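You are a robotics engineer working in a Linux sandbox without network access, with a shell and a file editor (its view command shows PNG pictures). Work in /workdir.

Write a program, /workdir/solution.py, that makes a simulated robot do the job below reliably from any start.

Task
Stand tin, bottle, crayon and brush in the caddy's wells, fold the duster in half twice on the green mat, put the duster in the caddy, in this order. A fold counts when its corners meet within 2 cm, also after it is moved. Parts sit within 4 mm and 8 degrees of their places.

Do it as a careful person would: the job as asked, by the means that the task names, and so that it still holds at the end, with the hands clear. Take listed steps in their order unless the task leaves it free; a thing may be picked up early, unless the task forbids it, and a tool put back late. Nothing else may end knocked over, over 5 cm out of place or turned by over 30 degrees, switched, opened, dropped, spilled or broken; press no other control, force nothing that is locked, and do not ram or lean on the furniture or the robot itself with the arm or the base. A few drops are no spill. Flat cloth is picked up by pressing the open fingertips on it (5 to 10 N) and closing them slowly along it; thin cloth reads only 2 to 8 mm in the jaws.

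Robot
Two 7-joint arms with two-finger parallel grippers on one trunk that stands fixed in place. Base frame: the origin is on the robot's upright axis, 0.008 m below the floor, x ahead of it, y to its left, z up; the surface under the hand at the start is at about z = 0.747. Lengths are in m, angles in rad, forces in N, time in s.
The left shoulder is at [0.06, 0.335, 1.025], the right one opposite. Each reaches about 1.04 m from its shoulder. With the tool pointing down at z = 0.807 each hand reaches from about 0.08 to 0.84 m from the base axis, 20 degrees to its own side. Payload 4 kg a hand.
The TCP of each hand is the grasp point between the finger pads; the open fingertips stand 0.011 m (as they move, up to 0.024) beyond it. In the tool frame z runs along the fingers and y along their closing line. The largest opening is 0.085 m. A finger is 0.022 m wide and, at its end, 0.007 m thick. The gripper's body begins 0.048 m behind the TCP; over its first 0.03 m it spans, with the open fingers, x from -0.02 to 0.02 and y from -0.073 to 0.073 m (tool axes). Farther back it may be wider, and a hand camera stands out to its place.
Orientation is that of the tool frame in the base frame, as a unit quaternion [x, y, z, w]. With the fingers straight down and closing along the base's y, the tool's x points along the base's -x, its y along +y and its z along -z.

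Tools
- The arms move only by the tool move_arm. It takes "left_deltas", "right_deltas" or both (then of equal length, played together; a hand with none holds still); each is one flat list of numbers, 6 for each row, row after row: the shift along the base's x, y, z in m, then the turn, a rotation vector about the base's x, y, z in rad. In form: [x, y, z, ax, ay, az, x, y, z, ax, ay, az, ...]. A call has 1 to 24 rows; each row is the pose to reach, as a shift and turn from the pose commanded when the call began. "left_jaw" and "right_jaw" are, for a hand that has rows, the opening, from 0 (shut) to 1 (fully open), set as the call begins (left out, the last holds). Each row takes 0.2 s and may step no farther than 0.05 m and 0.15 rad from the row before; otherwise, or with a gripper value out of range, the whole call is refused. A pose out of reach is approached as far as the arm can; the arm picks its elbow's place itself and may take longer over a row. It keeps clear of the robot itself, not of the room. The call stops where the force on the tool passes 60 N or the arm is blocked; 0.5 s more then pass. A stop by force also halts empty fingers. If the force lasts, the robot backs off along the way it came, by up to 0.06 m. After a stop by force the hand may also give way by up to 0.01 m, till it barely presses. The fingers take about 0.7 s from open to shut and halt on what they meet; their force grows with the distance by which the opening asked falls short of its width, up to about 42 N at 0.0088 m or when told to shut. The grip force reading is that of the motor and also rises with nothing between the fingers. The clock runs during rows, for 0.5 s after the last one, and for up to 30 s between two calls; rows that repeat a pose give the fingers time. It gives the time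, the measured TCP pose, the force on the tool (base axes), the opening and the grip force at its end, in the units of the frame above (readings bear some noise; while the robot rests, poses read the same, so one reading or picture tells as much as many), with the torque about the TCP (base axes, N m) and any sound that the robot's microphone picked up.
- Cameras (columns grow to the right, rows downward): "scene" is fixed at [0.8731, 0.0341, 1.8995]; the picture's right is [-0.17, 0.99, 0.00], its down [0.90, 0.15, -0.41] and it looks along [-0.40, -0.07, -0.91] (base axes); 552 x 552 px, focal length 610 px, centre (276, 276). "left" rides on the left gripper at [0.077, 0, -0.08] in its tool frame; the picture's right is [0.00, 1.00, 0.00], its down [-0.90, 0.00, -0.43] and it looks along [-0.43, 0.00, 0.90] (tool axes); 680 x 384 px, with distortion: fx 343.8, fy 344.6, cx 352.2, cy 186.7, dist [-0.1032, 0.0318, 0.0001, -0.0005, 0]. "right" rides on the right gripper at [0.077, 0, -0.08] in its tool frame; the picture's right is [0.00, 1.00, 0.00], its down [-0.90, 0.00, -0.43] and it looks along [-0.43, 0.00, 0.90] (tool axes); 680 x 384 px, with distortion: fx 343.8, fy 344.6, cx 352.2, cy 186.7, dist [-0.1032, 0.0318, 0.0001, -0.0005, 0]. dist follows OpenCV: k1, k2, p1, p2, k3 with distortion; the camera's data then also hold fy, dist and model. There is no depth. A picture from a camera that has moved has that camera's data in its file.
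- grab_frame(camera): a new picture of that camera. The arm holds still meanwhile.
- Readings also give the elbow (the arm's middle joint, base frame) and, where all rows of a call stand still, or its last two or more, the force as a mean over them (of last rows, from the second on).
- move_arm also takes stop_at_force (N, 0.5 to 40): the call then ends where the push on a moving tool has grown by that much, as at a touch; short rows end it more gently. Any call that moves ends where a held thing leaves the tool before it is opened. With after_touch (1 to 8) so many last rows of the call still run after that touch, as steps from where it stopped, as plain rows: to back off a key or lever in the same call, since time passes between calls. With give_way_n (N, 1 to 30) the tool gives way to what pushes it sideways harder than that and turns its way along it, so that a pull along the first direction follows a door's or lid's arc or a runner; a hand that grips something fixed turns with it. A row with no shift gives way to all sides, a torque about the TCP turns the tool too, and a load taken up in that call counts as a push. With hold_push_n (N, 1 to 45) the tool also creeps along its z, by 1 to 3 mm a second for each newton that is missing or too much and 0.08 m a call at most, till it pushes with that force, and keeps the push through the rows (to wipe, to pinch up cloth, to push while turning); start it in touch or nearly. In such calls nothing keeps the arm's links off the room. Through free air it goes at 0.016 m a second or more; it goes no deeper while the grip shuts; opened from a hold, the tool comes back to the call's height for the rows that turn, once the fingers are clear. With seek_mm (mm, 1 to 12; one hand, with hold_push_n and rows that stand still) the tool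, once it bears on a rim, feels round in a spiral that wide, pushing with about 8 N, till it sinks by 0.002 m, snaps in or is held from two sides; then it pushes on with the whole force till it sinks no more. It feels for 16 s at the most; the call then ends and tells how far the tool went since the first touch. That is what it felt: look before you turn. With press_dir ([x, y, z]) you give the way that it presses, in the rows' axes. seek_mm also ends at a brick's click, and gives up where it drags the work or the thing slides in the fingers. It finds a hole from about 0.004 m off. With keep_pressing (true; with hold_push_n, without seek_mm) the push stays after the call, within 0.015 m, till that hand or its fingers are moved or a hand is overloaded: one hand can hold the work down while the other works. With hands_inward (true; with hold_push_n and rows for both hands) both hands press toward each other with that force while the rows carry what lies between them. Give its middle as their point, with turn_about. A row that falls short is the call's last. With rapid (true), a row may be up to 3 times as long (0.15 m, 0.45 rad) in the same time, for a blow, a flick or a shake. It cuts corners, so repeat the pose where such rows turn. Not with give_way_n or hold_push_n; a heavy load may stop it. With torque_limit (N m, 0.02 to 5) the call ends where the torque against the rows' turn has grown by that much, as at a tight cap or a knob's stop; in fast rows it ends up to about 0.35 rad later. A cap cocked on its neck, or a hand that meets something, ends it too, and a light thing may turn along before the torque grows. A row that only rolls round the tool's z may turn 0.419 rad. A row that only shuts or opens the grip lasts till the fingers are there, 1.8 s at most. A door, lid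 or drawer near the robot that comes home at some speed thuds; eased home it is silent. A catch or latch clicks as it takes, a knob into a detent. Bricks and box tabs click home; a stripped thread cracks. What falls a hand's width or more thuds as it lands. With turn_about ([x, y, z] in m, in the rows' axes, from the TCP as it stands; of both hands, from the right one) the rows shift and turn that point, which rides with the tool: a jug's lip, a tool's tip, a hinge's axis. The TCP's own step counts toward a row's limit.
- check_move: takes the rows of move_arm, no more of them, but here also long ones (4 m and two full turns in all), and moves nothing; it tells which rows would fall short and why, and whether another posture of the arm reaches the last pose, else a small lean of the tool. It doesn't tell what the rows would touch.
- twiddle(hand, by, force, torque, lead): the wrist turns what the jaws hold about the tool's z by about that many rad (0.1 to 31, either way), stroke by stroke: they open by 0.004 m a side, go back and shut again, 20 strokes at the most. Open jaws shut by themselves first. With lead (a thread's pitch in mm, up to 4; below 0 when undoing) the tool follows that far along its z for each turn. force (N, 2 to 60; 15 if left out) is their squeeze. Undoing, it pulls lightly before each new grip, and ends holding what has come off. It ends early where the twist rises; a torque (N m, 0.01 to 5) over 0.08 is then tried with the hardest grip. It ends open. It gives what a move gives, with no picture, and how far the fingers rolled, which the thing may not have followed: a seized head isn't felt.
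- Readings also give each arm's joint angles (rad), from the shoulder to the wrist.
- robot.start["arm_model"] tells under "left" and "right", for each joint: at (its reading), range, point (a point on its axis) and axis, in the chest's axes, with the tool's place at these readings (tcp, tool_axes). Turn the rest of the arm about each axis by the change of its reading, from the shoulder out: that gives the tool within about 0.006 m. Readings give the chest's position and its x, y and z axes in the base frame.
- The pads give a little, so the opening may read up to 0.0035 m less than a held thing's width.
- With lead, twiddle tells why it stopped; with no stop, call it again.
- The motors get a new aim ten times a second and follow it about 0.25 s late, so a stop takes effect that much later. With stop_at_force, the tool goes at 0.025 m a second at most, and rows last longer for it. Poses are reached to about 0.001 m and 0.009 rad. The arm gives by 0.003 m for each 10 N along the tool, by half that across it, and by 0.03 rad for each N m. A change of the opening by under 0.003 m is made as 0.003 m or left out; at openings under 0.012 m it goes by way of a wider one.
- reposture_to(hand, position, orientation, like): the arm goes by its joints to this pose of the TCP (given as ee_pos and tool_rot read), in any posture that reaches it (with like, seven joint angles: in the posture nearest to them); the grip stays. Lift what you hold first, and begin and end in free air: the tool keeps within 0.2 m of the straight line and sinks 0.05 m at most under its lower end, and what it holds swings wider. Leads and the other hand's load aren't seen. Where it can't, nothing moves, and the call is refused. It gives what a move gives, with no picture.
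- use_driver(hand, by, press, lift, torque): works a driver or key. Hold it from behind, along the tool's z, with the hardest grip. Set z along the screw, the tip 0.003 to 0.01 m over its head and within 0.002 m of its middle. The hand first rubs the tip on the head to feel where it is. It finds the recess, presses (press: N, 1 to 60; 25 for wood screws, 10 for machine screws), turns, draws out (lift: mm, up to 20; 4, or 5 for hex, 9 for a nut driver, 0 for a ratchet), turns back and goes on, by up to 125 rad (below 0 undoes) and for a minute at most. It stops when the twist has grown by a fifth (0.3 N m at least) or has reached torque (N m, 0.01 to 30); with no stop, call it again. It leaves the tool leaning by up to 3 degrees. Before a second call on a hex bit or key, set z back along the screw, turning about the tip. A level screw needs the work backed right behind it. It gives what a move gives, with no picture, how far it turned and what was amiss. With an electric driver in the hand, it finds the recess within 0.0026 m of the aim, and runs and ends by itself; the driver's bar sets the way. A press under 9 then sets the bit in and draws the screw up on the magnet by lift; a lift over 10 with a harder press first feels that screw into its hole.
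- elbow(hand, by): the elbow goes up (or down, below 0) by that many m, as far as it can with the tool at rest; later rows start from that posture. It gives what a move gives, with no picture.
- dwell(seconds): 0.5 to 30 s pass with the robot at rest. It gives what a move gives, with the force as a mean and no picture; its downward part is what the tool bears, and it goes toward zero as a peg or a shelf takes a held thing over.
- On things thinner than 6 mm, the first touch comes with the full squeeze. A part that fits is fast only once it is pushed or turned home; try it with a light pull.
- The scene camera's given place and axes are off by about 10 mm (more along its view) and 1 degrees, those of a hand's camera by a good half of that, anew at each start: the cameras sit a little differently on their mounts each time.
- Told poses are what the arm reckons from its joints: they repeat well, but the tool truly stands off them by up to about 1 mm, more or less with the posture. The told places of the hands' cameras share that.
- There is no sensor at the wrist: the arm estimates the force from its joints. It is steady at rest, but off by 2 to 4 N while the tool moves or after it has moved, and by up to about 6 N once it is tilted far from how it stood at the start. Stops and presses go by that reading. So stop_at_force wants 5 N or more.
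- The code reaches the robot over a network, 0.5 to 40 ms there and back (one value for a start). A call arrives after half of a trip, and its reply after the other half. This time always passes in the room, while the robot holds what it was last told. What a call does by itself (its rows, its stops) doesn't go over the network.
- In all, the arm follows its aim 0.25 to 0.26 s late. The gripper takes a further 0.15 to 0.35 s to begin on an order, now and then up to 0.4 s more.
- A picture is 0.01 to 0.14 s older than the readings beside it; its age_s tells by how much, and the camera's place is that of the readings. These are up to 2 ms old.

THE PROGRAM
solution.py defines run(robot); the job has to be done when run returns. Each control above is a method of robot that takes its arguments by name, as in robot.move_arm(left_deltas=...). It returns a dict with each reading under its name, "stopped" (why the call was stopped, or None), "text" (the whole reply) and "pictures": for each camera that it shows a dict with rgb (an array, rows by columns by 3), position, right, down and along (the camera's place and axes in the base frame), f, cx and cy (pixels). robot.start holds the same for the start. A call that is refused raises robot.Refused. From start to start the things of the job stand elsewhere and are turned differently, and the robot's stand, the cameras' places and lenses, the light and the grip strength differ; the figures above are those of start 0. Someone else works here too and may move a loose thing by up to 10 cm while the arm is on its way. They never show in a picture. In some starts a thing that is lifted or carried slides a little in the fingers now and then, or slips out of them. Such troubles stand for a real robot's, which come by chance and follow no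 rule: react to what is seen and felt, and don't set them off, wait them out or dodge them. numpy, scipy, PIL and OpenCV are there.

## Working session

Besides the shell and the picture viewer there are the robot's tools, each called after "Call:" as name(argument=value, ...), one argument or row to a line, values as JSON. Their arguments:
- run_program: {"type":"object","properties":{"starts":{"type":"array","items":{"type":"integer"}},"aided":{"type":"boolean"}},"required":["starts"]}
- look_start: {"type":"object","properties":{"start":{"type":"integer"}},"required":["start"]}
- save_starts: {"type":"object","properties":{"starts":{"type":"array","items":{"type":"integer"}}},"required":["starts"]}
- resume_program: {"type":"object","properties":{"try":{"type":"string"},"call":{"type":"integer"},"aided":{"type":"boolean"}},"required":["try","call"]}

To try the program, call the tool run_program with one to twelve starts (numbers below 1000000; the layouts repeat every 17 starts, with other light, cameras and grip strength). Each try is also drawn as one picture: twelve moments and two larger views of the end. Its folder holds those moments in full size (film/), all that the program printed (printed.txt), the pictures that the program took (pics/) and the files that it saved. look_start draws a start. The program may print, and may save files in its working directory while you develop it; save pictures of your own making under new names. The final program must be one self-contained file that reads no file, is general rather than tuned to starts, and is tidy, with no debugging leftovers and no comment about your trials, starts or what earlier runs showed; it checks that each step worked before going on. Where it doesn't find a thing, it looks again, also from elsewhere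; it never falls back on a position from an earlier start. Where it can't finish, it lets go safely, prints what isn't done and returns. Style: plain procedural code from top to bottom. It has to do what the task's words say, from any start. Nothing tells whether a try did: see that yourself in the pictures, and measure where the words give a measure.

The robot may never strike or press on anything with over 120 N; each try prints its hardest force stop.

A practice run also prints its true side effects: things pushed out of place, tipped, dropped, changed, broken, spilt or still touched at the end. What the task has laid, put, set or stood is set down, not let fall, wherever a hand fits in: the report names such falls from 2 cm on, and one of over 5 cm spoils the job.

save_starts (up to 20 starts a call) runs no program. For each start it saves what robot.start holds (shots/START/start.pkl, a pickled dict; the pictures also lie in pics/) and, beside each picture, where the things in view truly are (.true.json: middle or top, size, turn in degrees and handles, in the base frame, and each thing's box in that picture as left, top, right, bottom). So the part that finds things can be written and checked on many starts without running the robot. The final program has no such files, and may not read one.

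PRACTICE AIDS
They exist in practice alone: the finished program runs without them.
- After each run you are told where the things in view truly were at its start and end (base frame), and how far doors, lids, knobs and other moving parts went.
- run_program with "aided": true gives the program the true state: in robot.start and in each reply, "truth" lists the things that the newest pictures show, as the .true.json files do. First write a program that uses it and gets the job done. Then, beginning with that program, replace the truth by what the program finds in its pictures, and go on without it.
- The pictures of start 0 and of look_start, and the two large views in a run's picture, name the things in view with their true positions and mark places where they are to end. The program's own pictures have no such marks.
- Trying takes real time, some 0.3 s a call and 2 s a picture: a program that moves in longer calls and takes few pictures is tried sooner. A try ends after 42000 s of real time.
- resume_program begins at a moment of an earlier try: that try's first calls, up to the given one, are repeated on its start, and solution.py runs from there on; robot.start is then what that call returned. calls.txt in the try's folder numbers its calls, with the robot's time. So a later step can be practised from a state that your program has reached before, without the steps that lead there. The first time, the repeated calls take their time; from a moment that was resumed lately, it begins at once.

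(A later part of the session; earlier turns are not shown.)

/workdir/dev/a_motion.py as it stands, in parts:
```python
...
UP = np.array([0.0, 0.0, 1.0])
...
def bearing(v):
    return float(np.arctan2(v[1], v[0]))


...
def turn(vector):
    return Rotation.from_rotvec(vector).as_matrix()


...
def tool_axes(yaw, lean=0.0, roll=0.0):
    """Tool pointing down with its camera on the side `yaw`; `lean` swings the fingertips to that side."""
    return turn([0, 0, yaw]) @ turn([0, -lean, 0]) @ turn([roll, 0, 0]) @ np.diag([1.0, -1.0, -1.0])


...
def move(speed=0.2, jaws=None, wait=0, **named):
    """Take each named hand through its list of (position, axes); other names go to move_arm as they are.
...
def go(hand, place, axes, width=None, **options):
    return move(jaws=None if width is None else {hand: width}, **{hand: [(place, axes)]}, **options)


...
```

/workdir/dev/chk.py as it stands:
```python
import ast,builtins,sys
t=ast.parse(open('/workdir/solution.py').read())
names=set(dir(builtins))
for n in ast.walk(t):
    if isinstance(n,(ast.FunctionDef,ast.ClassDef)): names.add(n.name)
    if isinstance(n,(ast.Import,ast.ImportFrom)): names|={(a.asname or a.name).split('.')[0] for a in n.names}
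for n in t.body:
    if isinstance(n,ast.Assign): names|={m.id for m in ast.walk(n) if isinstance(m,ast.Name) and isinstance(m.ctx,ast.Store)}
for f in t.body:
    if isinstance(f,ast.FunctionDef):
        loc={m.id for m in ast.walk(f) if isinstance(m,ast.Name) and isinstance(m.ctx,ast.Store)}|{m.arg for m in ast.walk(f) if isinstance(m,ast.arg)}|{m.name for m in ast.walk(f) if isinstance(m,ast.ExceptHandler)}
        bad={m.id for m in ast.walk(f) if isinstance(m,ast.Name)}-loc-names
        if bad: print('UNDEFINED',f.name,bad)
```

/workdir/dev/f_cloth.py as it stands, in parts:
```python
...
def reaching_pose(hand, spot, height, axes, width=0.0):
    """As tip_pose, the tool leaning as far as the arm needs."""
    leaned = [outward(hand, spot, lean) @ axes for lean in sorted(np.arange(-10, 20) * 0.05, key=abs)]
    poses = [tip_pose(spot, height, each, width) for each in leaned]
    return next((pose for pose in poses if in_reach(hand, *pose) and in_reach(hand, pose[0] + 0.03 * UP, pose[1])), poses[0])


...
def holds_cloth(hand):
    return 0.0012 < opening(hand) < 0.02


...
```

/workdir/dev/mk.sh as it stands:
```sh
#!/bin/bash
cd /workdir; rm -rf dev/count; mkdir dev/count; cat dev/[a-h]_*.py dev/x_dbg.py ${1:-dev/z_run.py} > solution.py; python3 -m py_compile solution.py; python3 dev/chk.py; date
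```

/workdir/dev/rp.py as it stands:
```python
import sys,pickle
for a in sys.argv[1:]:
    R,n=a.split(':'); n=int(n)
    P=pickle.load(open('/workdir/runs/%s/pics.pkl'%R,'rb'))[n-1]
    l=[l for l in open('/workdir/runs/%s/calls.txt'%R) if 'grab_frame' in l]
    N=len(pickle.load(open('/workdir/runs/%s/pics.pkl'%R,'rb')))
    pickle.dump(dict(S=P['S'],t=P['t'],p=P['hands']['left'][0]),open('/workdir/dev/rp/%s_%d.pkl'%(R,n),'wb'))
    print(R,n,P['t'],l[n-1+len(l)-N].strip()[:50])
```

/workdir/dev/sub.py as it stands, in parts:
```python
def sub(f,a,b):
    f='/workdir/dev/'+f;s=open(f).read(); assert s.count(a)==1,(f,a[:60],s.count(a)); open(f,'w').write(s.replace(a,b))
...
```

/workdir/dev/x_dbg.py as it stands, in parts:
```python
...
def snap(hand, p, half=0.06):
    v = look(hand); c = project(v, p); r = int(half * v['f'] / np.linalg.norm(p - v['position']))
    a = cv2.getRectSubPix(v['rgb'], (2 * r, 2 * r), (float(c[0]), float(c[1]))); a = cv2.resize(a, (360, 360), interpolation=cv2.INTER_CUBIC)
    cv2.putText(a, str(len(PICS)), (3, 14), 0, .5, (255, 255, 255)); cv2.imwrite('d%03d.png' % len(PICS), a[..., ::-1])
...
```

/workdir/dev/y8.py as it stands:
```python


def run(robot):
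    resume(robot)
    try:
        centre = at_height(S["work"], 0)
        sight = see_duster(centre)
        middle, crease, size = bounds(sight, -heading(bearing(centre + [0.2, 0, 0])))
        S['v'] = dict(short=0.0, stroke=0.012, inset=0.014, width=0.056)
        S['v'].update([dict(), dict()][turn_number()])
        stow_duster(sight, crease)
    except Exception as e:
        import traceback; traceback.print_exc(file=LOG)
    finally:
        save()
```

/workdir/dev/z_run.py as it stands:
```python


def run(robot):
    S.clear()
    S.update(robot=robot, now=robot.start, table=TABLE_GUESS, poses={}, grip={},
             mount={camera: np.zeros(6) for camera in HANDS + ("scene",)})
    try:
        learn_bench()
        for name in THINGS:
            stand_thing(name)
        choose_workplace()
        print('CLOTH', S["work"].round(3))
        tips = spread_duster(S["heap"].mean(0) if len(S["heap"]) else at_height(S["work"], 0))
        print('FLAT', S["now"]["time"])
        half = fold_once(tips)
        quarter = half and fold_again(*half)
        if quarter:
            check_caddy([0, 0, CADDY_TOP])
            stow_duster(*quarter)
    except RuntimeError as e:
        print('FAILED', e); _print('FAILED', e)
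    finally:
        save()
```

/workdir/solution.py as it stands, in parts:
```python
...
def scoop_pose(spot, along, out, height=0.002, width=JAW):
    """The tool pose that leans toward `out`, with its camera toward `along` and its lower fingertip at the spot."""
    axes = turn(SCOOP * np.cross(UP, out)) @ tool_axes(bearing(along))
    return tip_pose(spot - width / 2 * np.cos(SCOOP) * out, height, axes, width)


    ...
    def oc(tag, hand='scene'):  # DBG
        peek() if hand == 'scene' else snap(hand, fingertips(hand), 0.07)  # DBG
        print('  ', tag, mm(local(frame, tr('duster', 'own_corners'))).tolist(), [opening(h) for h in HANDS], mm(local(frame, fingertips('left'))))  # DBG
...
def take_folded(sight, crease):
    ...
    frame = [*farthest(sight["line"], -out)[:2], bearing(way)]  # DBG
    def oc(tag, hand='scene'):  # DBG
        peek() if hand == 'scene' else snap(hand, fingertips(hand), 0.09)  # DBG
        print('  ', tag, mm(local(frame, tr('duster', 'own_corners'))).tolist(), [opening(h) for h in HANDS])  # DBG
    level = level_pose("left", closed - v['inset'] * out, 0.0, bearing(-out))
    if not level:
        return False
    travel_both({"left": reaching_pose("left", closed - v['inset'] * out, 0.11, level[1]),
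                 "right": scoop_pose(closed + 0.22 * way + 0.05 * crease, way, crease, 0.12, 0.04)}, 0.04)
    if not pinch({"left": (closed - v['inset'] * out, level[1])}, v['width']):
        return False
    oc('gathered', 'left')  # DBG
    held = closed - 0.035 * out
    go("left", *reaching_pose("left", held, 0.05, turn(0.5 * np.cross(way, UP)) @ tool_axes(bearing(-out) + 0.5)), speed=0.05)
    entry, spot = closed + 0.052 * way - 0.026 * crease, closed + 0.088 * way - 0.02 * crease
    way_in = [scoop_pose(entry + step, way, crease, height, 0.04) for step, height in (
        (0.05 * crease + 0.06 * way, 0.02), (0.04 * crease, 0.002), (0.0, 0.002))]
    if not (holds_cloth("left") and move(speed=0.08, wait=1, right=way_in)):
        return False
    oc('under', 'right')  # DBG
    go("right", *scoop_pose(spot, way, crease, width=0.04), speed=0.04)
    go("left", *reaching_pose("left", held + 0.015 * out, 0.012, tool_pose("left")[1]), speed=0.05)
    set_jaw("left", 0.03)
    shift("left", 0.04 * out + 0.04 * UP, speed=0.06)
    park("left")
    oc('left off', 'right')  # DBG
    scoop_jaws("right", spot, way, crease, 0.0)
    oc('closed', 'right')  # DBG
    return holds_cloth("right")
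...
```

```bash
cd /workdir && cat dev/d_stand.py
```

```text
# ---------------------------------------------------------------- getting to know the bench

def look_from(hand, target, distance, aside=0.0, lean=0.0):
    """A picture of the target, with the camera turned `aside` from the arm's own direction."""
    travel(hand, *viewpoint(hand, target, distance, bearing(target - SHOULDER[hand]) + aside, lean), JAW)
    return look(hand)


def survey(hand, round_=0):
    """Pictures from high up that together show the mat; each round looks from other places."""
    park(other_hand(hand))
    places = placed(S["mat"], [[-0.14 + 0.07 * (round_ % 2), y, 0] for y in (0.15, -0.12)])
    return [look_from(hand, place, 0.46, S["mat"][2] - bearing(place - SHOULDER[hand]) + 0.4 * round_, 0.3) for place in places]


def locate_caddy(views):
    """Find the caddy in these pictures or in new ones, and then in one from right above it."""
    for round_ in range(3):
        rough = rough_caddy(views)
        for _ in range(2):
            if rough is not None:
                view = look_from("right", at_height(rough, CADDY_TOP), 0.38, 0.5 * round_, 0.3)
                frame = find_caddy(view)
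                if frame is not None:
                    S["caddy"] = frame
                    return view
                rough = rough_caddy([view])
        views = survey("right", round_)
    raise RuntimeError("the caddy was not found")


def feel_table():
    """The mat's height from a light touch on the tray's floor, or None."""
    park("left")
    spot = placed(S["caddy"], TRAY + (TRAY_FLOOR + tip_reach(0) + 0.012) * UP)
    spot -= 0.05 * heading(bearing(spot - SHOULDER["right"]))
    travel("right", spot, reaching("right", spot + 0.1 * UP, tool_axes(0.0)), 0.0)
    touched = not shift("right", -0.024 * UP, speed=0.012, stop_at_force=6)
    height = tool_pose("right")[0][2] - tip_reach(0) + 0.0005 - TRAY_FLOOR
    return height if touched and abs(height - S["table"]) < 0.008 else None


def learn_bench():
    """Find mat, caddy and things, and work out how the cameras sit on the hands."""
    move(jaws={hand: JAW for hand in HANDS}, wait=2,
         **{hand: [(np.array([0.56, -0.23 * SENSE[hand], 1.16]), tool_axes(0, 0.45))] for hand in HANDS})
    overview = [look(hand) for hand in HANDS]
    S["mat"] = find_mat(overview)
    if S["mat"] is None:
        S["mat"] = find_mat(overview + [look("scene")])
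    if S["mat"] is None:
        raise RuntimeError("the green mat was not found")
    for round_ in range(3):
        park("left")
        views = [locate_caddy(overview)]
        views += [look_from("right", placed(S["caddy"], [0, y, CADDY_TOP]), 0.25, aside + 0.2 * round_)
                  for y, aside in ((0.09, -1.6), (-0.03, -0.2), (0.09, 1.1), (0.05, 2.3))]
        park("right")
        views += [look_from("left", at_height(S["caddy"], CADDY_TOP), 0.33, aside + 0.2 * round_) for aside in (1.3, 0, -1.6)]
        frame = calibrate(views, S["caddy"])
        if frame is not None:
            break
        S["mount"] = {camera: np.zeros(6) for camera in S["mount"]}
        S["table"] = TABLE_GUESS
    else:
        raise RuntimeError("the cameras could not be checked against the caddy")
    S["caddy"] = frame
    print('cal0', S["caddy"].round(4), round(S["table"], 4))  # DBG
    frame = calibrate(views, frame, feel_table())
    S["caddy"] = S["caddy"] if frame is None else frame
    S["mat"] = find_mat(overview)
    print('cal', S["caddy"].round(4), round(S["table"], 4), S["mat"].round(3), tr('caddy'))  # DBG
    views = overview + survey("right")
    for name, thing in THINGS.items():
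        S["poses"][name] = next(iter(likely_places(views[1:], thing, False)), None)
    note_duster(views)


def note_duster(views):
    """Remember where the duster lies, so that the fingers keep off it."""
    grid = level_grid(S["mat"], 0.55, 0.004, 0.008)
    on_mat = (np.abs(local(S["mat"], grid)[..., :2]) < MAT_HALF).all(-1)
    patch = largest_patch(ndimage.binary_opening((colour_map(views, "yellow", grid)[0] > 0.7) & on_mat, np.ones((2, 2))))
    heights = np.minimum(ndimage.distance_transform_edt(patch) * 0.006, 0.05)
    S["heap"] = (grid + heights[..., None] * UP)[::2, ::2][patch[::2, ::2]]


# ---------------------------------------------------------------- standing the things in their wells

def well_place(name, height):
    return placed(S["caddy"], [THINGS[name]["well"], WELL_ROW, height])


def obstacles(name):
    """Points on the other things, the caddy and the duster."""
    points = [body(THINGS[other], pose) for other, pose in S["poses"].items() if other != name and pose is not None]
    caddy = [outline(*CADDY_HALF, 0, z, 0.008)[0] for z in (0.01, CADDY_TOP - 0.002)]
    caddy += [[[x, y, CADDY_TOP - 0.002] for x in np.linspace(-0.11, 0.11, 23) for y in (0.078, 0.1, 0.125)]]
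    return np.vstack(points + [placed(S["caddy"], np.vstack(caddy)), S["heap"]])


def clearance(place, axes, width, points):
    """How far the gripper and its camera stay from these points."""
    tip, inner = tip_reach(width), width / 2
    own = (points - place) @ axes
    own[:, 1] = np.abs(own[:, 1])
    boxes = np.array([[[-0.011, inner - 0.008, tip - 0.016], [0.011, inner + 0.010, tip]],
                      [[-0.012, inner - 0.008, tip - 0.036], [0.012, inner + 0.018, tip - 0.016]],
                      [[-0.02, 0.0, -0.08], [0.02, max(inner + 0.034, 0.062), tip - 0.05]],
                      [[-0.02, inner, tip - 0.05], [0.02, inner + 0.034, tip - 0.036]],
                      [[-0.047, 0.0, -0.3], [0.047, 0.064, -0.07]],
                      [[0.04, 0.0, -0.18], [0.11, 0.04, -0.068]]])[:, :, None]
    return np.linalg.norm(np.maximum(np.maximum(boxes[:, 0] - own, own - boxes[:, 1]), 0), axis=-1).min()


def grips(thing, pose, lean):
    """The tool poses with this lean that hold the thing by two opposite sides, as (place, axes, width)."""
    top, radius = thing["profile"][-1][0], max(row[1] for row in thing["profile"])
    upright = abs(pose[1][2, 2]) > 0.7
    if any(thing["core"]):
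        yaws = bearing(pose[1][:, 0]) + np.pi / 2 * np.array([0, 1, 2, 3] if upright else [1, 3])
    else:
        yaws = np.arange(24) * np.pi / 12 if upright else bearing(pose[1][:, 2]) + np.array([0, np.pi])
    for yaw in yaws:
        axes = tool_axes(yaw, lean)
        width = 2 * (radius + np.abs(axes[:, 1] @ pose[1])[:2] @ thing["core"])
        dip = 0.011 * abs(np.sin(lean))
        if top > 0.04:
            spot, beyond = pose[0] + 0.039 * pose[1][:, 2], 0.010
        else:
            spot, beyond = pose[0] + (0.0205 + dip * upright) * pose[1][:, 2], 0.0045
        lowest = body(thing, pose)[:, 2].min() + 0.0015
        spot[2] += max(0, lowest - (spot[2] - beyond * np.cos(lean) - dip))
        yield spot + (beyond - tip_reach(width)) * axes[:, 2], axes, width


def merit(hand, place, axes, width, points):
    """How good a tool pose is for taking or leaving a thing; below 0 it can't be used."""
    if not (in_reach(hand, place, axes) and in_reach(hand, place + 0.09 * UP, axes)):
        return -1.0
    room = min(clearance(place - back * axes[:, 2], axes, width, points) for back in (0, 0.02, 0.05))
    twist = abs(arm_angles(hand, place, axes)[3])
    return 1 + min(room, 0.012) / 0.004 - 0.03 * twist ** 2 - 0.6 * (twist > 2.4)


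def plan_carry(hand, name, pose, goal, tips=(0.0,), yaws=np.arange(24) * np.pi / 12):
    """The best way to take the thing and leave its lowest middle at the goal, tipped by one of `tips`.

    Gives (merit, tool pose that takes it, width, tool pose that leaves it), or None."""
    thing, points, best = THINGS[name], obstacles(name), None
    for tip in tips:
        for lean in ((0, 0.15, 0.3, 0.45, 0.6) if tip == 0 else (-0.4, -0.55)):
            for place, axes, width in grips(thing, pose, lean):
                taking = merit(hand, place, axes, width + 0.02, points) - abs(lean)
                tipped = turn(tip * axes[:, 1])
                if taking < 0 or best and taking + 4 < best[0] or tip and (tipped @ pose[1])[2, 2] < pose[1][2, 2] + 0.9:
                    continue
                for yaw in yaws:
                    spin = turn([0, 0, yaw - bearing((tipped @ pose[1])[:, 0])]) @ tipped
                    hanging = (body(thing, pose) - place) @ spin.T
                    end = goal - np.r_[(spin @ (middle_of(thing, pose) - place))[:2], hanging[:, 2].min()]
                    leaving = merit(hand, end, spin @ axes, width + 0.012, points[points[:, 2] > goal[2] + 0.014])
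                    if leaving > 0 and (best is None or taking + leaving > best[0]):
                        best = (taking + leaving, (place, axes), width, (end, spin @ axes))
    return best


def free_places(name, near):
    """Places on the mat in both hands' reach with room round them, the nearest first."""
    places = level_grid([0.48, 0.0], 0.2, 0.04, 0).reshape(-1, 3)
    places = places[(np.abs(local(S["mat"], places)[:, :2]) < MAT_HALF - 0.06).all(1) & (ground(places) == 0)]
    room = np.linalg.norm((places[:, None] - obstacles(name))[..., :2], axis=-1).min(1)
    return places[np.argsort(0.1 * np.linalg.norm(places - near, axis=1) - np.minimum(room, 0.10))]


def plan_step(name, pose):
    """The next carry that brings the thing nearer to standing in its well, as (hand, plan, whether it ends in the well)."""
    thing = THINGS[name]
    if pose[1][2, 2] > 0.7:
        yaws = S["caddy"][2] + np.pi / 2 + (np.array([0, np.pi]) if any(thing["core"]) else np.arange(24) * np.pi / 12)
        for hand in HANDS[::-1]:
            plan = plan_carry(hand, name, pose, well_place(name, WELL_FLOOR), yaws=yaws)
            if plan:
                return hand, plan, True
    goals = free_places(name, pose[0])[:2]
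    for tip in (np.pi / 2, 0.0):
        yaws = np.arange(24) * np.pi / 12 if tip else np.arange(-2, 3) * 0.25 - np.pi / 2
        plans = [(hand, plan_carry(hand, name, pose, goal, (tip,), yaws), False) for hand in HANDS for goal in goals]
        if any(each[1] for each in plans):
            return max((each for each in plans if each[1]), key=lambda each: each[1][0])
    raise RuntimeError(f"the {name} is out of reach")


def look_at_thing(name, near, aside=-1.1):
    hand = "right" if np.linalg.norm((near - SHOULDER["right"])[:2]) < 0.85 else "left"
    park(other_hand(hand))
    return look_from(hand, at_height(near, 0.03), 0.22, aside)


def locate_thing(name):
    """The thing's pose from a close look; where it is not as last seen, search the whole mat for it."""
    thing, last = THINGS[name], S["poses"][name]
    if last is not None:
        view = look_at_thing(name, middle_of(thing, last))
        pose = spot_thing(view, thing, middle_of(thing, last))
        if pose:
            return pose
    for round_ in range(3):
        views = survey(HANDS[round_ != 1], round_)
        note_duster(views)
        for fallen in (False, True):
            for guess in likely_places(views, thing, fallen):
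                near = middle_of(thing, guess)
                view = look_at_thing(name, near, (-1.1, 1.1, 0.0)[round_])
                pose = spot_thing(view, thing, near)
                if pose:
                    return pose
    raise RuntimeError(f"the {name} was not found")


def take_thing(hand, name, grip, width):
    """Close the fingers on the thing, unless it is no longer where it was seen."""
    thing, (place, axes) = THINGS[name], grip
    clear = body(thing, S["poses"][name])[:, 2].max() + 0.04 - place[2]
    if not travel(hand, place - clear / -axes[2, 2] * axes[:, 2], axes, width + 0.02):
        return False
    for final in (False, True):
        rating, pose = rate_thing(look(hand), thing, S["poses"][name])
        off = pose[0] - S["poses"][name][0]
        print('   take', round(rating, 2), (off * 1000).round(1), (1000 * (middle_of(thing, pose) - tr(name, 'centre'))).round(1))  # DBG
        if rating < 0.15 or np.linalg.norm(off) > 0.005:
            return False
        S["poses"][name], place = pose, place + off
        if not final and not go(hand, place, axes, speed=0.025, stop_at_force=10, wait=1):
            return False
    set_jaw(hand, width - 0.007)
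    return abs(opening(hand) - width) < 0.004


def in_hand(hand, held):
    """The pose of a thing that lies at `held` in the tool's frame."""
    place, axes = tool_pose(hand)
    return place + axes @ held[0], axes @ held[1]


def in_tool(hand, pose):
    place, axes = tool_pose(hand)
    return (pose[0] - place) @ axes, axes.T @ pose[1]


def seen_in_hand(view, hand, thing, held):
    """Where the thing shows in the fingers, which let it slide down and turn a little between them; None if it doesn't."""
    (foot, axes), across = in_hand(hand, held), tool_pose(hand)[1][:, 1]
    level = unit(np.cross(UP, across))
    frame = np.column_stack([level, across, np.cross(level, across)])
    fits = []
    for slide in (0.0, -0.004, 0.004, 0.008, 0.012, 0.016, 0.02, 0.024):
        pose, share = fit_thing(view, thing, (foot + slide * frame[:, 2], axes),
                                np.array([0.0005, 0.0003, 0.002, 0.004, 0.02, 0.015]), frame, (6, 3, 2.5))
        fits.append((share - 2 * abs(slide) - 0.5 * np.linalg.norm(pose[1][:, 2] - axes[:, 2]), pose))
        if share > 0.92:
            break
    share, pose = max(fits, key=lambda fit: fit[0])
    print('   in hand', round(share, 2), len(fits), (1000 * (in_tool(hand, pose)[0] - held[0])).round(1), np.degrees(Rotation.from_matrix(in_tool(hand, pose)[1] @ held[1].T).as_rotvec()).round(1))  # DBG
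    return in_tool(hand, pose) if share > 0.5 else None


def lower_thing(hand, held, height):
    """Lower the held thing till it bears, and give the height of its foot then."""
    shift(hand, (S["table"] + height - 0.004 - in_hand(hand, held)[0][2]) * UP, speed=0.012, stop_at_force=6)
    return in_hand(hand, held)[0][2] - S["table"]


def insert_thing(hand, name, held, width, first_sight):
    """Line the held thing up with its well and lower it in. Tells whether it went down to the well's floor."""
    thing = THINGS[name]
    for attempt in range(4):
        view = look(hand)
        frame, share = fit_caddy(view, S["caddy"], 8)
        print('   caddy', round(share, 2), (1000 * (frame - S["caddy"])).round(1))  # DBG
        sight = seen_in_hand(view, hand, thing, held)
        if share < 0.4 or abs(opening(hand) - width) > 0.004:
            return False
        S["caddy"] = frame
        if sight and (first_sight is None or np.linalg.norm(body(thing, sight) - body(thing, first_sight), axis=1).max() > 0.0012):
            held = first_sight = sight
        foot, axes = in_hand(hand, held)
        print('   held err', (1000 * (middle_of(thing, (foot, axes)) - tr(name, 'centre'))).round(1), 'tilt', np.degrees(np.arccos(min(1, axes[2, 2]))).round(1), tr(name, 'tilt'))  # DBG
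        spin = turn(np.cross(axes[:, 2], UP))
        if any(thing["core"]):
            spin = turn([0, 0, wrap(frame[2] + np.pi / 2 - bearing((spin @ axes)[:, 0]), np.pi)]) @ spin
        axes = spin @ tool_pose(hand)[1]
        settle(hand, well_place(name, CADDY_TOP + 0.003) - axes @ held[0], axes)
        height = lower_thing(hand, held, WELL_FLOOR)
        print('   lowered', round(height, 4))  # DBG
        if height > CADDY_TOP + 0.002:
            foot, axes = in_hand(hand, held)
            held, height = in_tool(hand, (at_height(foot, CADDY_TOP), axes)), CADDY_TOP
        elif height > WELL_FLOOR + 0.005 and attempt > 0:
            shift(hand, 0.0, wait=5, hold_push_n=6, seek_mm=3 + attempt, press_dir=[0, 0, -1])
            height = in_hand(hand, held)[0][2] - S["table"]
            say('   seek %.4f' % height, hand)  # DBG
        if height < WELL_FLOOR + 0.005:
            return True
        shift(hand, (CADDY_TOP + 0.006 - height) * UP, speed=0.05, wait=1)
    return False


def passing_height(thing, held, width, mark, points):
    """The least height of the TCP at which the hand and the held thing pass over these points at a waymark."""
    place, axes = pose_at(mark)
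    camera = [[0.11, y, -0.068] for y in (-0.04, 0.04)]
    hull = np.vstack([body(thing, held), camera] + finger_parts(width)) @ axes.T
    gaps = np.linalg.norm((points - place)[:, :2], axis=1)[:, None] - np.linalg.norm(hull[:, :2], axis=1)
    return 0.013 + (points[:, 2:] - hull[:, 2])[gaps < 0.018].max(initial=S["table"] - hull[:, 2].min())


def carry_thing(hand, name, held, end, above):
    """Carry the held thing to `above` over the tool pose `end`, by a low way that bends round what is tall."""
    points = obstacles(name)
    first, last = waymarks(hand, [end])
    parts = np.linspace(0, 1, 3 + int(max(np.linalg.norm((last - first)[:3]) / 0.016, np.linalg.norm((last - first)[3:]) / 0.1)))
    side = np.r_[heading(bearing(last - first) + np.pi / 2), np.zeros(4)]
    ways = [first + np.outer(parts, last - first) + np.outer(np.sin(np.pi * parts), bow * side) for bow in (0, -0.05, 0.05, -0.1, 0.1)]
    costs = []
    for way in ways:
        needed = np.array([passing_height(THINGS[name], held, opening(hand), mark, points) for mark in way])
        needed[[0, -1]] = np.maximum(needed[[0, -1]], [first[2] + 0.01, last[2] + above])
        way[:, 2] = (needed - 0.6 * np.linalg.norm(way[:, None, :2] - way[:, :2], axis=-1)).max(1)
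        length = np.linalg.norm(np.diff(way[:, :3], axis=0), axis=1).sum()
        usable = (np.abs(local(S["mat"], way[:, :3])[:, :2]) < MAT_HALF - 0.04).all() and all(in_reach(hand, *pose_at(mark)) for mark in way)
        costs.append(length * (way[:, 2].mean() - min(first[2], last[2])) + (not usable) * (1 + (way is not ways[0])))
    way = ways[np.argmin(costs)]
    return move(speed=0.12, wait=1, **{hand: [pose_at(mark) for mark in way]})


def let_go(hand, width):
    """Open the fingers a little and draw them back."""
    set_jaw(hand, width + 0.012, wait=3)
    shift(hand, -0.055 * tool_pose(hand)[1][:, 2] + 0.01 * UP, speed=0.1)


def check_caddy(target):
    """A close picture of this place on the caddy (in its own frame), which is looked for anew if it has moved."""
    park("left")
    for _ in range(3):
        view = look_from("right", placed(S["caddy"], target), 0.26, -0.6)
        frame, share = fit_caddy(view, S["caddy"], 14)
        if share > 0.55:
            S["caddy"] = frame
            return view
        locate_caddy([view])
    raise RuntimeError("the caddy was lost from sight")


def is_seated(view, name):
    """Whether the picture shows the thing standing on the floor of its well."""
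    thing = dict(THINGS[name], sunk=CADDY_TOP - WELL_FLOOR)
    home = (well_place(name, WELL_FLOOR), turn([0, 0, S["caddy"][2] + np.pi / 2]))
    pose, share = fit_thing(view, thing, home, np.array([0.001, 0.001, 0.0003, 0.01, 0.01, 0.02]), reaches=(4, 2.5, 2.5))
    score = likeness(view, thing, pose[0][None], pose[1])[0][0]
    top = pose[0] + (shape(thing)[0][-1][0] * [0.6, 0.6, 1]) @ pose[1].T
    coloured = sample(colours(view)[thing["profile"][-1][2]], project(view, top)).mean()
    print('   seated?', name, round(share, 2), round(score, 2), round(coloured, 2), (1000 * (pose[0] - home[0])).round(1), tr(name))  # DBG
    seated = share > 0.6 and score > 0.12 and coloured > 0.4 and np.linalg.norm(pose[0] - home[0]) < 0.0045 and pose[1][2, 2] > np.cos(0.14)
    if seated:
        S["poses"][name] = pose
    return seated


def stand_thing(name):
    """Stand one thing in its well; one that has fallen is first stood up on the mat."""
    thing = THINGS[name]
    for _ in range(10):
        pose = S["poses"][name] = locate_thing(name)
        hand, (_, grip, width, end), to_well = plan_step(name, pose)
        print(name, S["now"]["time"], hand, to_well, 'merit', round(_, 2), 'lean', np.linalg.norm(split_turn(grip[1])[1]).round(2), 'yaws', round(split_turn(grip[1])[0], 2), round(split_turn(end[1])[0], 2))  # DBG
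        park(other_hand(hand))
        if not take_thing(hand, name, grip, width):
            let_go(hand, width + 0.008)
            continue
        grip, held = tool_pose(hand), in_tool(hand, S["poses"][name])
        squared = turn(np.cross(held[1][:, 2], unit(held[1][:, 2] * [1, 0, 1]))) @ held[1]
        held = (middle_of(thing, held) * [1, 0, 1] - middle_of(thing, (0, squared)), squared)
        sight = seen_in_hand(look(hand), hand, thing, held)
        arrived = carry_thing(hand, name, held, end, CADDY_TOP - WELL_FLOOR + 0.015)
        done = arrived and to_well and insert_thing(hand, name, held, width, sight)
        if not done and opening(hand) > width - 0.005:
            if to_well or not arrived:
                spare = free_places(name, grip[0])[0] - np.r_[middle_of(thing, pose)[:2], body(thing, pose)[:, 2].min()]
                end = (grip[0] + spare, grip[1])
                carry_thing(hand, name, held, end, 0.015)
            go(hand, end[0] + 0.02 * UP, end[1], speed=0.08)
            shift(hand, -0.026 * UP, speed=0.012, stop_at_force=6)
        S["poses"][name] = in_hand(hand, held)
        let_go(hand, width)
        if to_well and is_seated(check_caddy([thing["well"] / 2, WELL_ROW - 0.02, CADDY_TOP]), name):
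            return
    raise RuntimeError(f"the {name} would not go into its well")
```

```bash
cd /workdir && cat dev/sub.py dev/r.sh dev/l.sh dev/w.sh dev/full.py dev/s.py; python3 dev/rp.py 070_start2:17; ls runs | tail -5
```

```text
def sub(f,a,b):
    f='/workdir/dev/'+f;s=open(f).read(); assert s.count(a)==1,(f,a[:60],s.count(a)); open(f,'w').write(s.replace(a,b))
def redef(f,name,b):
    import re
    f='/workdir/dev/'+f;s=open(f).read();m=re.search(r'^def %s\(.*?(?=\n\n\n|\n*\Z)'%name,s,re.S|re.M);assert m,name
    t=s[:m.start()]+b.strip('\n')+s[m.end():] if b else s[:m.start()]+s[m.end():].lstrip('\n')
    open(f,'w').write(t)
#!/bin/bash
# r.sh n scale ncols : logs and all pictures of the last n runs
cd /workdir; for r in $(ls runs | tail -${1:-1}); do echo $r; dev/l.sh $r "duster area|  corner |peek|left the tool"; done; ALL=1 dev/w.sh ${2:-0.75} ${3:-4} $(ls runs | tail -${1:-1})
#!/bin/bash
# cloth part of the log, short
cd /workdir; R=${1:-$(ls -d runs/* | tail -1)}; [ -d "$R" ] || R=runs/$R
(grep -q CLOTH $R/log.txt && sed -n '/CLOTH/,$p' $R/log.txt || cat $R/log.txt) | sed 's/ gf.*q \[[^]]*\]//' | grep -Ev "${2:-duster area|  corner |peek}" | cut -c1-${3:-170}
#!/bin/bash
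# w.sh scale ncols run[:first[:last]]... ; only the pictures of rounds unless ALL=1
cd /workdir; python3 - "$@" <<'P'
import sys,glob,cv2,re,os,numpy as np
sc,nc=float(sys.argv[1]),int(sys.argv[2]); ims=[]
for a in sys.argv[3:]:
    R,*ab=a.split(':'); ab=[int(x) for x in ab]+[0,9999][len(ab):]; R='runs/'+R
    ns={int(l.split()[0]) for l in open(R+'/log.txt') if re.search('ROUND|FOLD|STOWED',l)}
    ims+=[cv2.imread(f) for f in sorted(glob.glob(R+'/d[0-9]*.png')) for n in [int(f.split('/d')[-1][:3])] if ab[0]<=n<=ab[1] and (os.environ.get('ALL') or n in ns)]
    if not os.environ.get('PACK'): ims+=[np.zeros((360,360,3),np.uint8)]*(-len(ims)%nc)
ims+=[np.zeros((360,360,3),np.uint8)]*(-len(ims)%nc)
o=np.vstack([np.hstack(ims[i:i+nc]) for i in range(0,len(ims),nc)]);cv2.imwrite('dev/t.png',cv2.resize(o,None,fx=sc,fy=sc,interpolation=cv2.INTER_AREA))
P
import sys,pickle,cv2,numpy as np,os
R=sys.argv[1] if sys.argv[1]!='-' else sorted(os.listdir('/workdir/runs'))[-1]
P=pickle.load(open('/workdir/runs/%s/pics.pkl'%R,'rb'))
ims=[]
for n in sys.argv[2:]:
    a=np.ascontiguousarray(P[int(n)-1]['rgb'][...,::-1]); 
    if a.shape[0]!=384: a=np.pad(cv2.resize(a,(384,384)),((0,0),(0,296),(0,0)))
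    cv2.putText(a,n,(3,14),0,.5,(255,255,255)); ims.append(a)
ims+=[np.zeros_like(ims[0])]*(len(ims)%2)
cv2.imwrite('/workdir/dev/t.png',np.vstack([np.hstack(ims[i:i+2]) for i in range(0,len(ims),2)]))
import sys,glob,re
for R in sorted(glob.glob('/workdir/runs/%s*'%sys.argv[1])):
    o=[]
    for l in open(R+'/log.txt'):
        if 'CLOTH' in l: o=[]
        elif 'ROUND' in l: o.append(' '+re.search(r'area (\S+)',l).group(1).replace('0.','').replace('1.0','10'))
        elif 'by hem' in l: o.append('O' if 'over' in l else 'H')
        elif 'kite' in l: m=re.search(r'kite \[ *(\d+)',l); o.append('K'+(m.group(1)[:2] if m else '-'))
        elif 'fetch' in l: o.append('F')
        elif 'untuck' in l: o.append('t')
        elif 'uncurl' in l: o.append('c')
        elif 'CYCLE' in l: o.append(' <%d>\n   '%l.count('True'))
        elif 'FAILED' in l: o.append(' FAILED')
    print(R[18:],''.join(o))
070_start2 17 479.4 271 479.5 s grab_frame
067_start2
068_start2
069_start2
070_start2
071_start2
```

```bash
cd /workdir && cat > /tmp/p.py <<'E'
import sys; sys.path.insert(0,'/workdir/dev')
from sub import *
sub('h_fold.py','"right": scoop_pose(closed + 0.22 * way + 0.05 * crease, way, crease, 0.12, 0.04)}, 0.04)','"right": scoop_pose(closed + 0.22 * way + 0.05 * crease, way, crease, 0.12, v["gape"])}, v["gape"])')
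sub('h_fold.py','way_in = [scoop_pose(entry + step, way, crease, height, 0.04)','way_in = [scoop_pose(entry + step, way, crease, height, v["gape"])')
sub('h_fold.py','go("right", *scoop_pose(spot, way, crease, width=0.04), speed=0.04)','go("right", *scoop_pose(spot, way, crease, width=v["gape"]), speed=0.04)')
sub('y8.py',"[dict(), dict()]","[dict(gape=0.07), dict(gape=0.07, inset=0.022, width=0.07)]")
E
python3 /tmp/p.py && dev/mk.sh dev/y8.py
```

```text
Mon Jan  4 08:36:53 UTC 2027
```

Call:
resume_program(
  try="070_start2",
  call=271,
  aided=true,
)

```text
start 2: the program ran to its end; ended at 550 s after 47 calls; force stops 0; side effects: none; picture: runs/072_start2/film.png
truly, at the start (base frame, m): caddy middle [0.625, -0.274, 0.75], turned -80.0 degrees; wax tin middle [0.49, -0.112, 0.752], turned 163.0 degrees; oil bottle middle [0.617, -0.022, 0.777], turned 168.0 degrees; filler crayon middle [0.589, -0.128, 0.77], turned 173.0 degrees; buffing brush middle [0.561, 0.058, 0.754], turned 101.0 degrees; duster middle [0.52, 0.252, 0.756], its own corners [[0.632, 0.278, 0.738], [0.528, 0.262, 0.738], [0.391, 0.161, 0.738], [0.537, 0.309, 0.74]], 26% lying open; green mat top [0.706, 0.01, 0.737], turned 99.0 degrees; caddy top [0.592, -0.279, 0.742], turned 100.0 degrees; drawer pull middle [0.526, -0.569, 0.758], turned -81.0 degrees; short divider middle [0.719, -0.509, 0.753], turned -81.0 degrees
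truly, at the end (base frame, m): caddy middle [0.625, -0.274, 0.75], turned -80.0 degrees; wax tin middle [0.725, -0.176, 0.764], turned 146.0 degrees; oil bottle middle [0.735, -0.236, 0.789], turned -166.0 degrees; filler crayon middle [0.744, -0.289, 0.782], turned 51.0 degrees; buffing brush middle [0.753, -0.344, 0.766], turned 10.0 degrees; duster middle [0.57, -0.227, 0.754], its own corners [[0.544, -0.088, 0.738], [0.455, -0.122, 0.738], [0.662, -0.207, 0.744], [0.657, -0.204, 0.743]], 34% lying open; green mat top [0.706, 0.01, 0.737], turned 99.0 degrees; caddy top [0.593, -0.28, 0.742], turned 100.0 degrees; short divider middle [0.719, -0.509, 0.753], turned -81.0 degrees; drawer pull middle [0.526, -0.569, 0.758], turned -81.0 degrees; long divider middle [0.604, -0.583, 0.753], turned -81.0 degrees; short divider middle [0.726, -0.551, 0.753], turned -81.0 degrees; drawer side middle [0.732, -0.593, 0.765], turned -81.0 degrees; drawer pull middle [0.535, -0.628, 0.758], turned -81.0 degrees; drawer side middle [0.739, -0.638, 0.765], turned -81.0 degrees
```

```bash
cd /workdir && dev/r.sh 1 1 4
```

```text
072_start2
  2    pinched {'left': ([0.459, 0.086], 0.0027)}
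  3    gathered [[-9, -9, 7], [-21, -10, 9], [-8, -4, 1], [-10, -3, 1]] [0.0027, 0.0699]
  4    under [[-26, -3, 7], [-44, -2, 5], [-15, 1, 1], [-18, 2, 1]] [0.0027, 0.0699]
  5    left off [[-26, -1, 9], [-44, 1, 7], [-14, 5, 1], [-17, 6, 1]] [0.0852, 0.0699]
  6    closed [[-26, -2, 9], [-44, 0, 8], [-14, 5, 1], [-17, 6, 1]] [0.0852, 0.0021]
  7 HELD 0.0021 [[-7, -2, 35], [-14, -9, 35], [9, 10, 48], [12, 1, 47]]
  8 LAID 0.0021 [[-72, -23, 1], [-53, -117, 1], [65, 72, 7], [61, 67, 6]]
 10 STOWED [0.293 0.162] area 0.320 gaps [95, 5, 223, 162, 167, 218] z [1. 1. 7. 6.] 0.197
 10    own [[-72, -24, 1], [-54, -117, 1], [65, 73, 7], [61, 68, 6]]
```

View /workdir/dev/t.png

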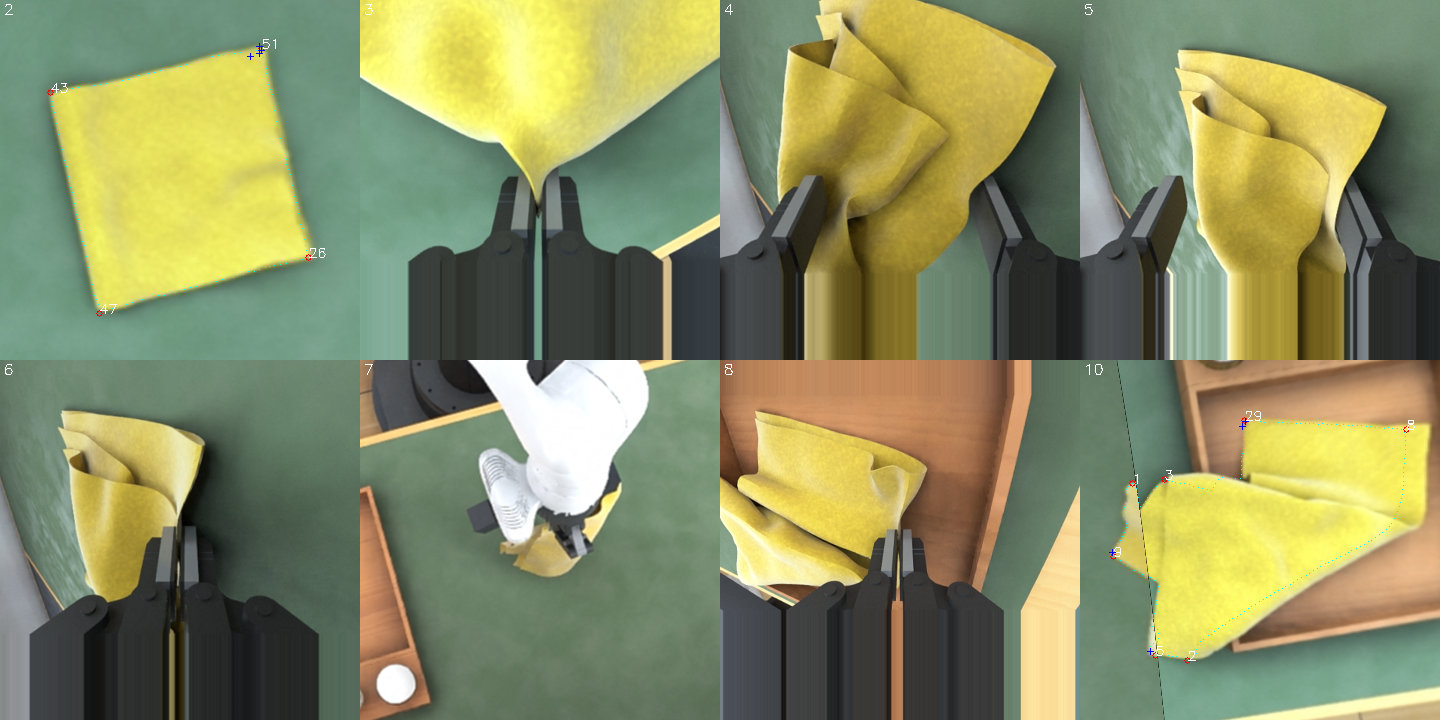

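```bash
cd /workdir && cat > /tmp/p.py <<'E'
import sys; sys.path.insert(0,'/workdir/dev')
from sub import *
sub('h_fold.py','''    held = closed - 0.035 * out
    go("left", *reaching_pose("left", held, 0.05, turn(0.5 * np.cross(way, UP)) @ tool_axes(bearing(-out) + 0.5)), speed=0.05)
''','''    held = closed - v['held'] * out
    go("left", *reaching_pose("left", held, v['lift'], turn(0.5 * np.cross(way, UP)) @ tool_axes(bearing(-out) + v['twist'])), speed=0.05)
    snap('right', closed + 0.05 * way, 0.1)  # DBG
''')
sub('h_fold.py','''    if not (holds_cloth("left") and move(speed=0.08, wait=1, right=way_in)):
''','''    move(speed=0.08, wait=1, right=way_in[:1]); oc('before', 'left')  # DBG
    if not (holds_cloth("left") and move(speed=0.08, wait=1, right=way_in)):
''')
sub('y8.py',"[dict(gape=0.07), dict(gape=0.07, inset=0.022, width=0.07)]","[dict(gape=0.085, held=0.01, lift=0.04, twist=0.0), dict(gape=0.085, inset=0.022, width=0.072, held=0.015, lift=0.045, twist=-0.4)]")
E
python3 /tmp/p.py && dev/mk.sh dev/y8.py
```

```text
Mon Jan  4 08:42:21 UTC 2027
```

Call:
resume_program(
  try="070_start2",
  call=271,
  aided=true,
)

```text
start 2: the program ran to its end; ended at 556 s after 52 calls; force stops 0; side effects: none; picture: runs/073_start2/film.png
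truly, at the start (base frame, m): caddy middle [0.625, -0.274, 0.75], turned -80.0 degrees; wax tin middle [0.49, -0.112, 0.752], turned 163.0 degrees; oil bottle middle [0.617, -0.022, 0.777], turned 168.0 degrees; filler crayon middle [0.589, -0.128, 0.77], turned 173.0 degrees; buffing brush middle [0.561, 0.058, 0.754], turned 101.0 degrees; duster middle [0.52, 0.252, 0.756], its own corners [[0.632, 0.278, 0.738], [0.528, 0.262, 0.738], [0.391, 0.161, 0.738], [0.537, 0.309, 0.74]], 26% lying open; green mat top [0.706, 0.01, 0.737], turned 99.0 degrees; caddy top [0.592, -0.279, 0.742], turned 100.0 degrees; drawer pull middle [0.526, -0.569, 0.758], turned -81.0 degrees; short divider middle [0.719, -0.509, 0.753], turned -81.0 degrees
truly, at the end (base frame, m): caddy middle [0.625, -0.274, 0.75], turned -80.0 degrees; wax tin middle [0.725, -0.176, 0.764], turned 146.0 degrees; oil bottle middle [0.735, -0.236, 0.789], turned -166.0 degrees; filler crayon middle [0.744, -0.289, 0.782], turned 51.0 degrees; buffing brush middle [0.753, -0.344, 0.766], turned 10.0 degrees; duster middle [0.578, -0.295, 0.749], its own corners [[0.624, -0.219, 0.75], [0.609, -0.225, 0.749], [0.638, -0.215, 0.745], [0.631, -0.213, 0.744]], 20% lying open; green mat top [0.706, 0.01, 0.737], turned 99.0 degrees; caddy top [0.593, -0.28, 0.742], turned 100.0 degrees; short divider middle [0.719, -0.509, 0.753], turned -81.0 degrees; drawer pull middle [0.526, -0.569, 0.758], turned -81.0 degrees; long divider middle [0.604, -0.583, 0.753], turned -81.0 degrees; short divider middle [0.726, -0.551, 0.753], turned -81.0 degrees; drawer side middle [0.732, -0.593, 0.765], turned -81.0 degrees; drawer pull middle [0.535, -0.628, 0.758], turned -81.0 degrees; drawer side middle [0.739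, -0.638, 0.765], turned -81.0 degrees
```

Call:
resume_program(
  try="070_start2",
  call=271,
  aided=true,
)

```text
start 2: the program ran to its end; ended at 506 s after 22 calls; force stops 0; side effects: care cloth is still touched; picture: runs/074_start2/film.png
truly, at the start (base frame, m): caddy middle [0.625, -0.274, 0.75], turned -80.0 degrees; wax tin middle [0.49, -0.112, 0.752], turned 163.0 degrees; oil bottle middle [0.617, -0.022, 0.777], turned 168.0 degrees; filler crayon middle [0.589, -0.128, 0.77], turned 173.0 degrees; buffing brush middle [0.561, 0.058, 0.754], turned 101.0 degrees; duster middle [0.52, 0.252, 0.756], its own corners [[0.632, 0.278, 0.738], [0.528, 0.262, 0.738], [0.391, 0.161, 0.738], [0.537, 0.309, 0.74]], 26% lying open; green mat top [0.706, 0.01, 0.737], turned 99.0 degrees; caddy top [0.592, -0.279, 0.742], turned 100.0 degrees; drawer pull middle [0.526, -0.569, 0.758], turned -81.0 degrees; short divider middle [0.719, -0.509, 0.753], turned -81.0 degrees
truly, at the end (base frame, m): caddy middle [0.625, -0.274, 0.75], turned -80.0 degrees; wax tin middle [0.725, -0.176, 0.764], turned 146.0 degrees; oil bottle middle [0.735, -0.236, 0.789], turned -166.0 degrees; filler crayon middle [0.744, -0.289, 0.782], turned 51.0 degrees; buffing brush middle [0.753, -0.344, 0.766], turned 10.0 degrees; duster middle [0.521, 0.055, 0.769], its own corners [[0.594, -0.007, 0.741], [0.588, 0.003, 0.742], [0.6, -0.007, 0.738], [0.6, -0.006, 0.739]], 16% lying open; green mat top [0.706, 0.01, 0.737], turned 99.0 degrees; caddy top [0.593, -0.28, 0.742], turned 100.0 degrees; scrap tray middle [0.419, 0.462, 0.748], turned -81.0 degrees
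```

```bash
cd /workdir && dev/r.sh 2 0.8 5
```

```text
073_start2
  2    pinched {'left': ([0.459, 0.086], 0.0033)}
  3    gathered [[-11, -11, 7], [-20, -13, 9], [-9, -6, 1], [-10, -6, 2]] [0.0033, 0.0849]
  5    before [[-18, -26, 7], [-29, -28, 7], [-16, -17, 1], [-17, -17, 2]] [0.0033, 0.0849]
  6    under [[-20, -24, 8], [-29, -27, 8], [-15, -15, 1], [-18, -15, 2]] [0.0027, 0.0852]
  7    left off [[-26, -24, 9], [-39, -29, 8], [-21, -14, 1], [-24, -15, 2]] [0.0852, 0.0852]
  8    closed [[-28, -19, 9], [-40, -26, 8], [-24, -11, 1], [-25, -12, 2]] [0.0852, 0.0027]
  9 HELD 0.0027 [[-8, 0, 67], [-15, -14, 77], [12, 13, 61], [11, 2, 60]]
 10 LAID 0.0039 [[1, -1, 13], [5, -17, 12], [-1, 13, 8], [-5, 6, 7]]
 12 STOWED [0.159 0.135] area 0.179 gaps [16, 7, 30, 11, 15, 25] z [13. 12.  8.  7.] 0.097
 12    own [[1, -2, 13], [4, -17, 12], [-1, 13, 8], [-4, 6, 7]]
074_start2
  2    pinched {'left': ([0.466, 0.082], 0.0045)}
  3    gathered [[-8, -7, 5], [-17, -7, 7], [-7, -3, 1], [-8, -3, 2]] [0.0045, 0.0849]
  5    before [[-21, -40, 3], [-32, -44, 6], [-20, -33, 1], [-21, -34, 2]] [0.0045, 0.0849]
  5   !short [0.507 0.054 0.781] 506.5 right [0.4977, 0.054, 0.7798] F [-20.2, -9.0, 1.2] w 0.0852 
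```

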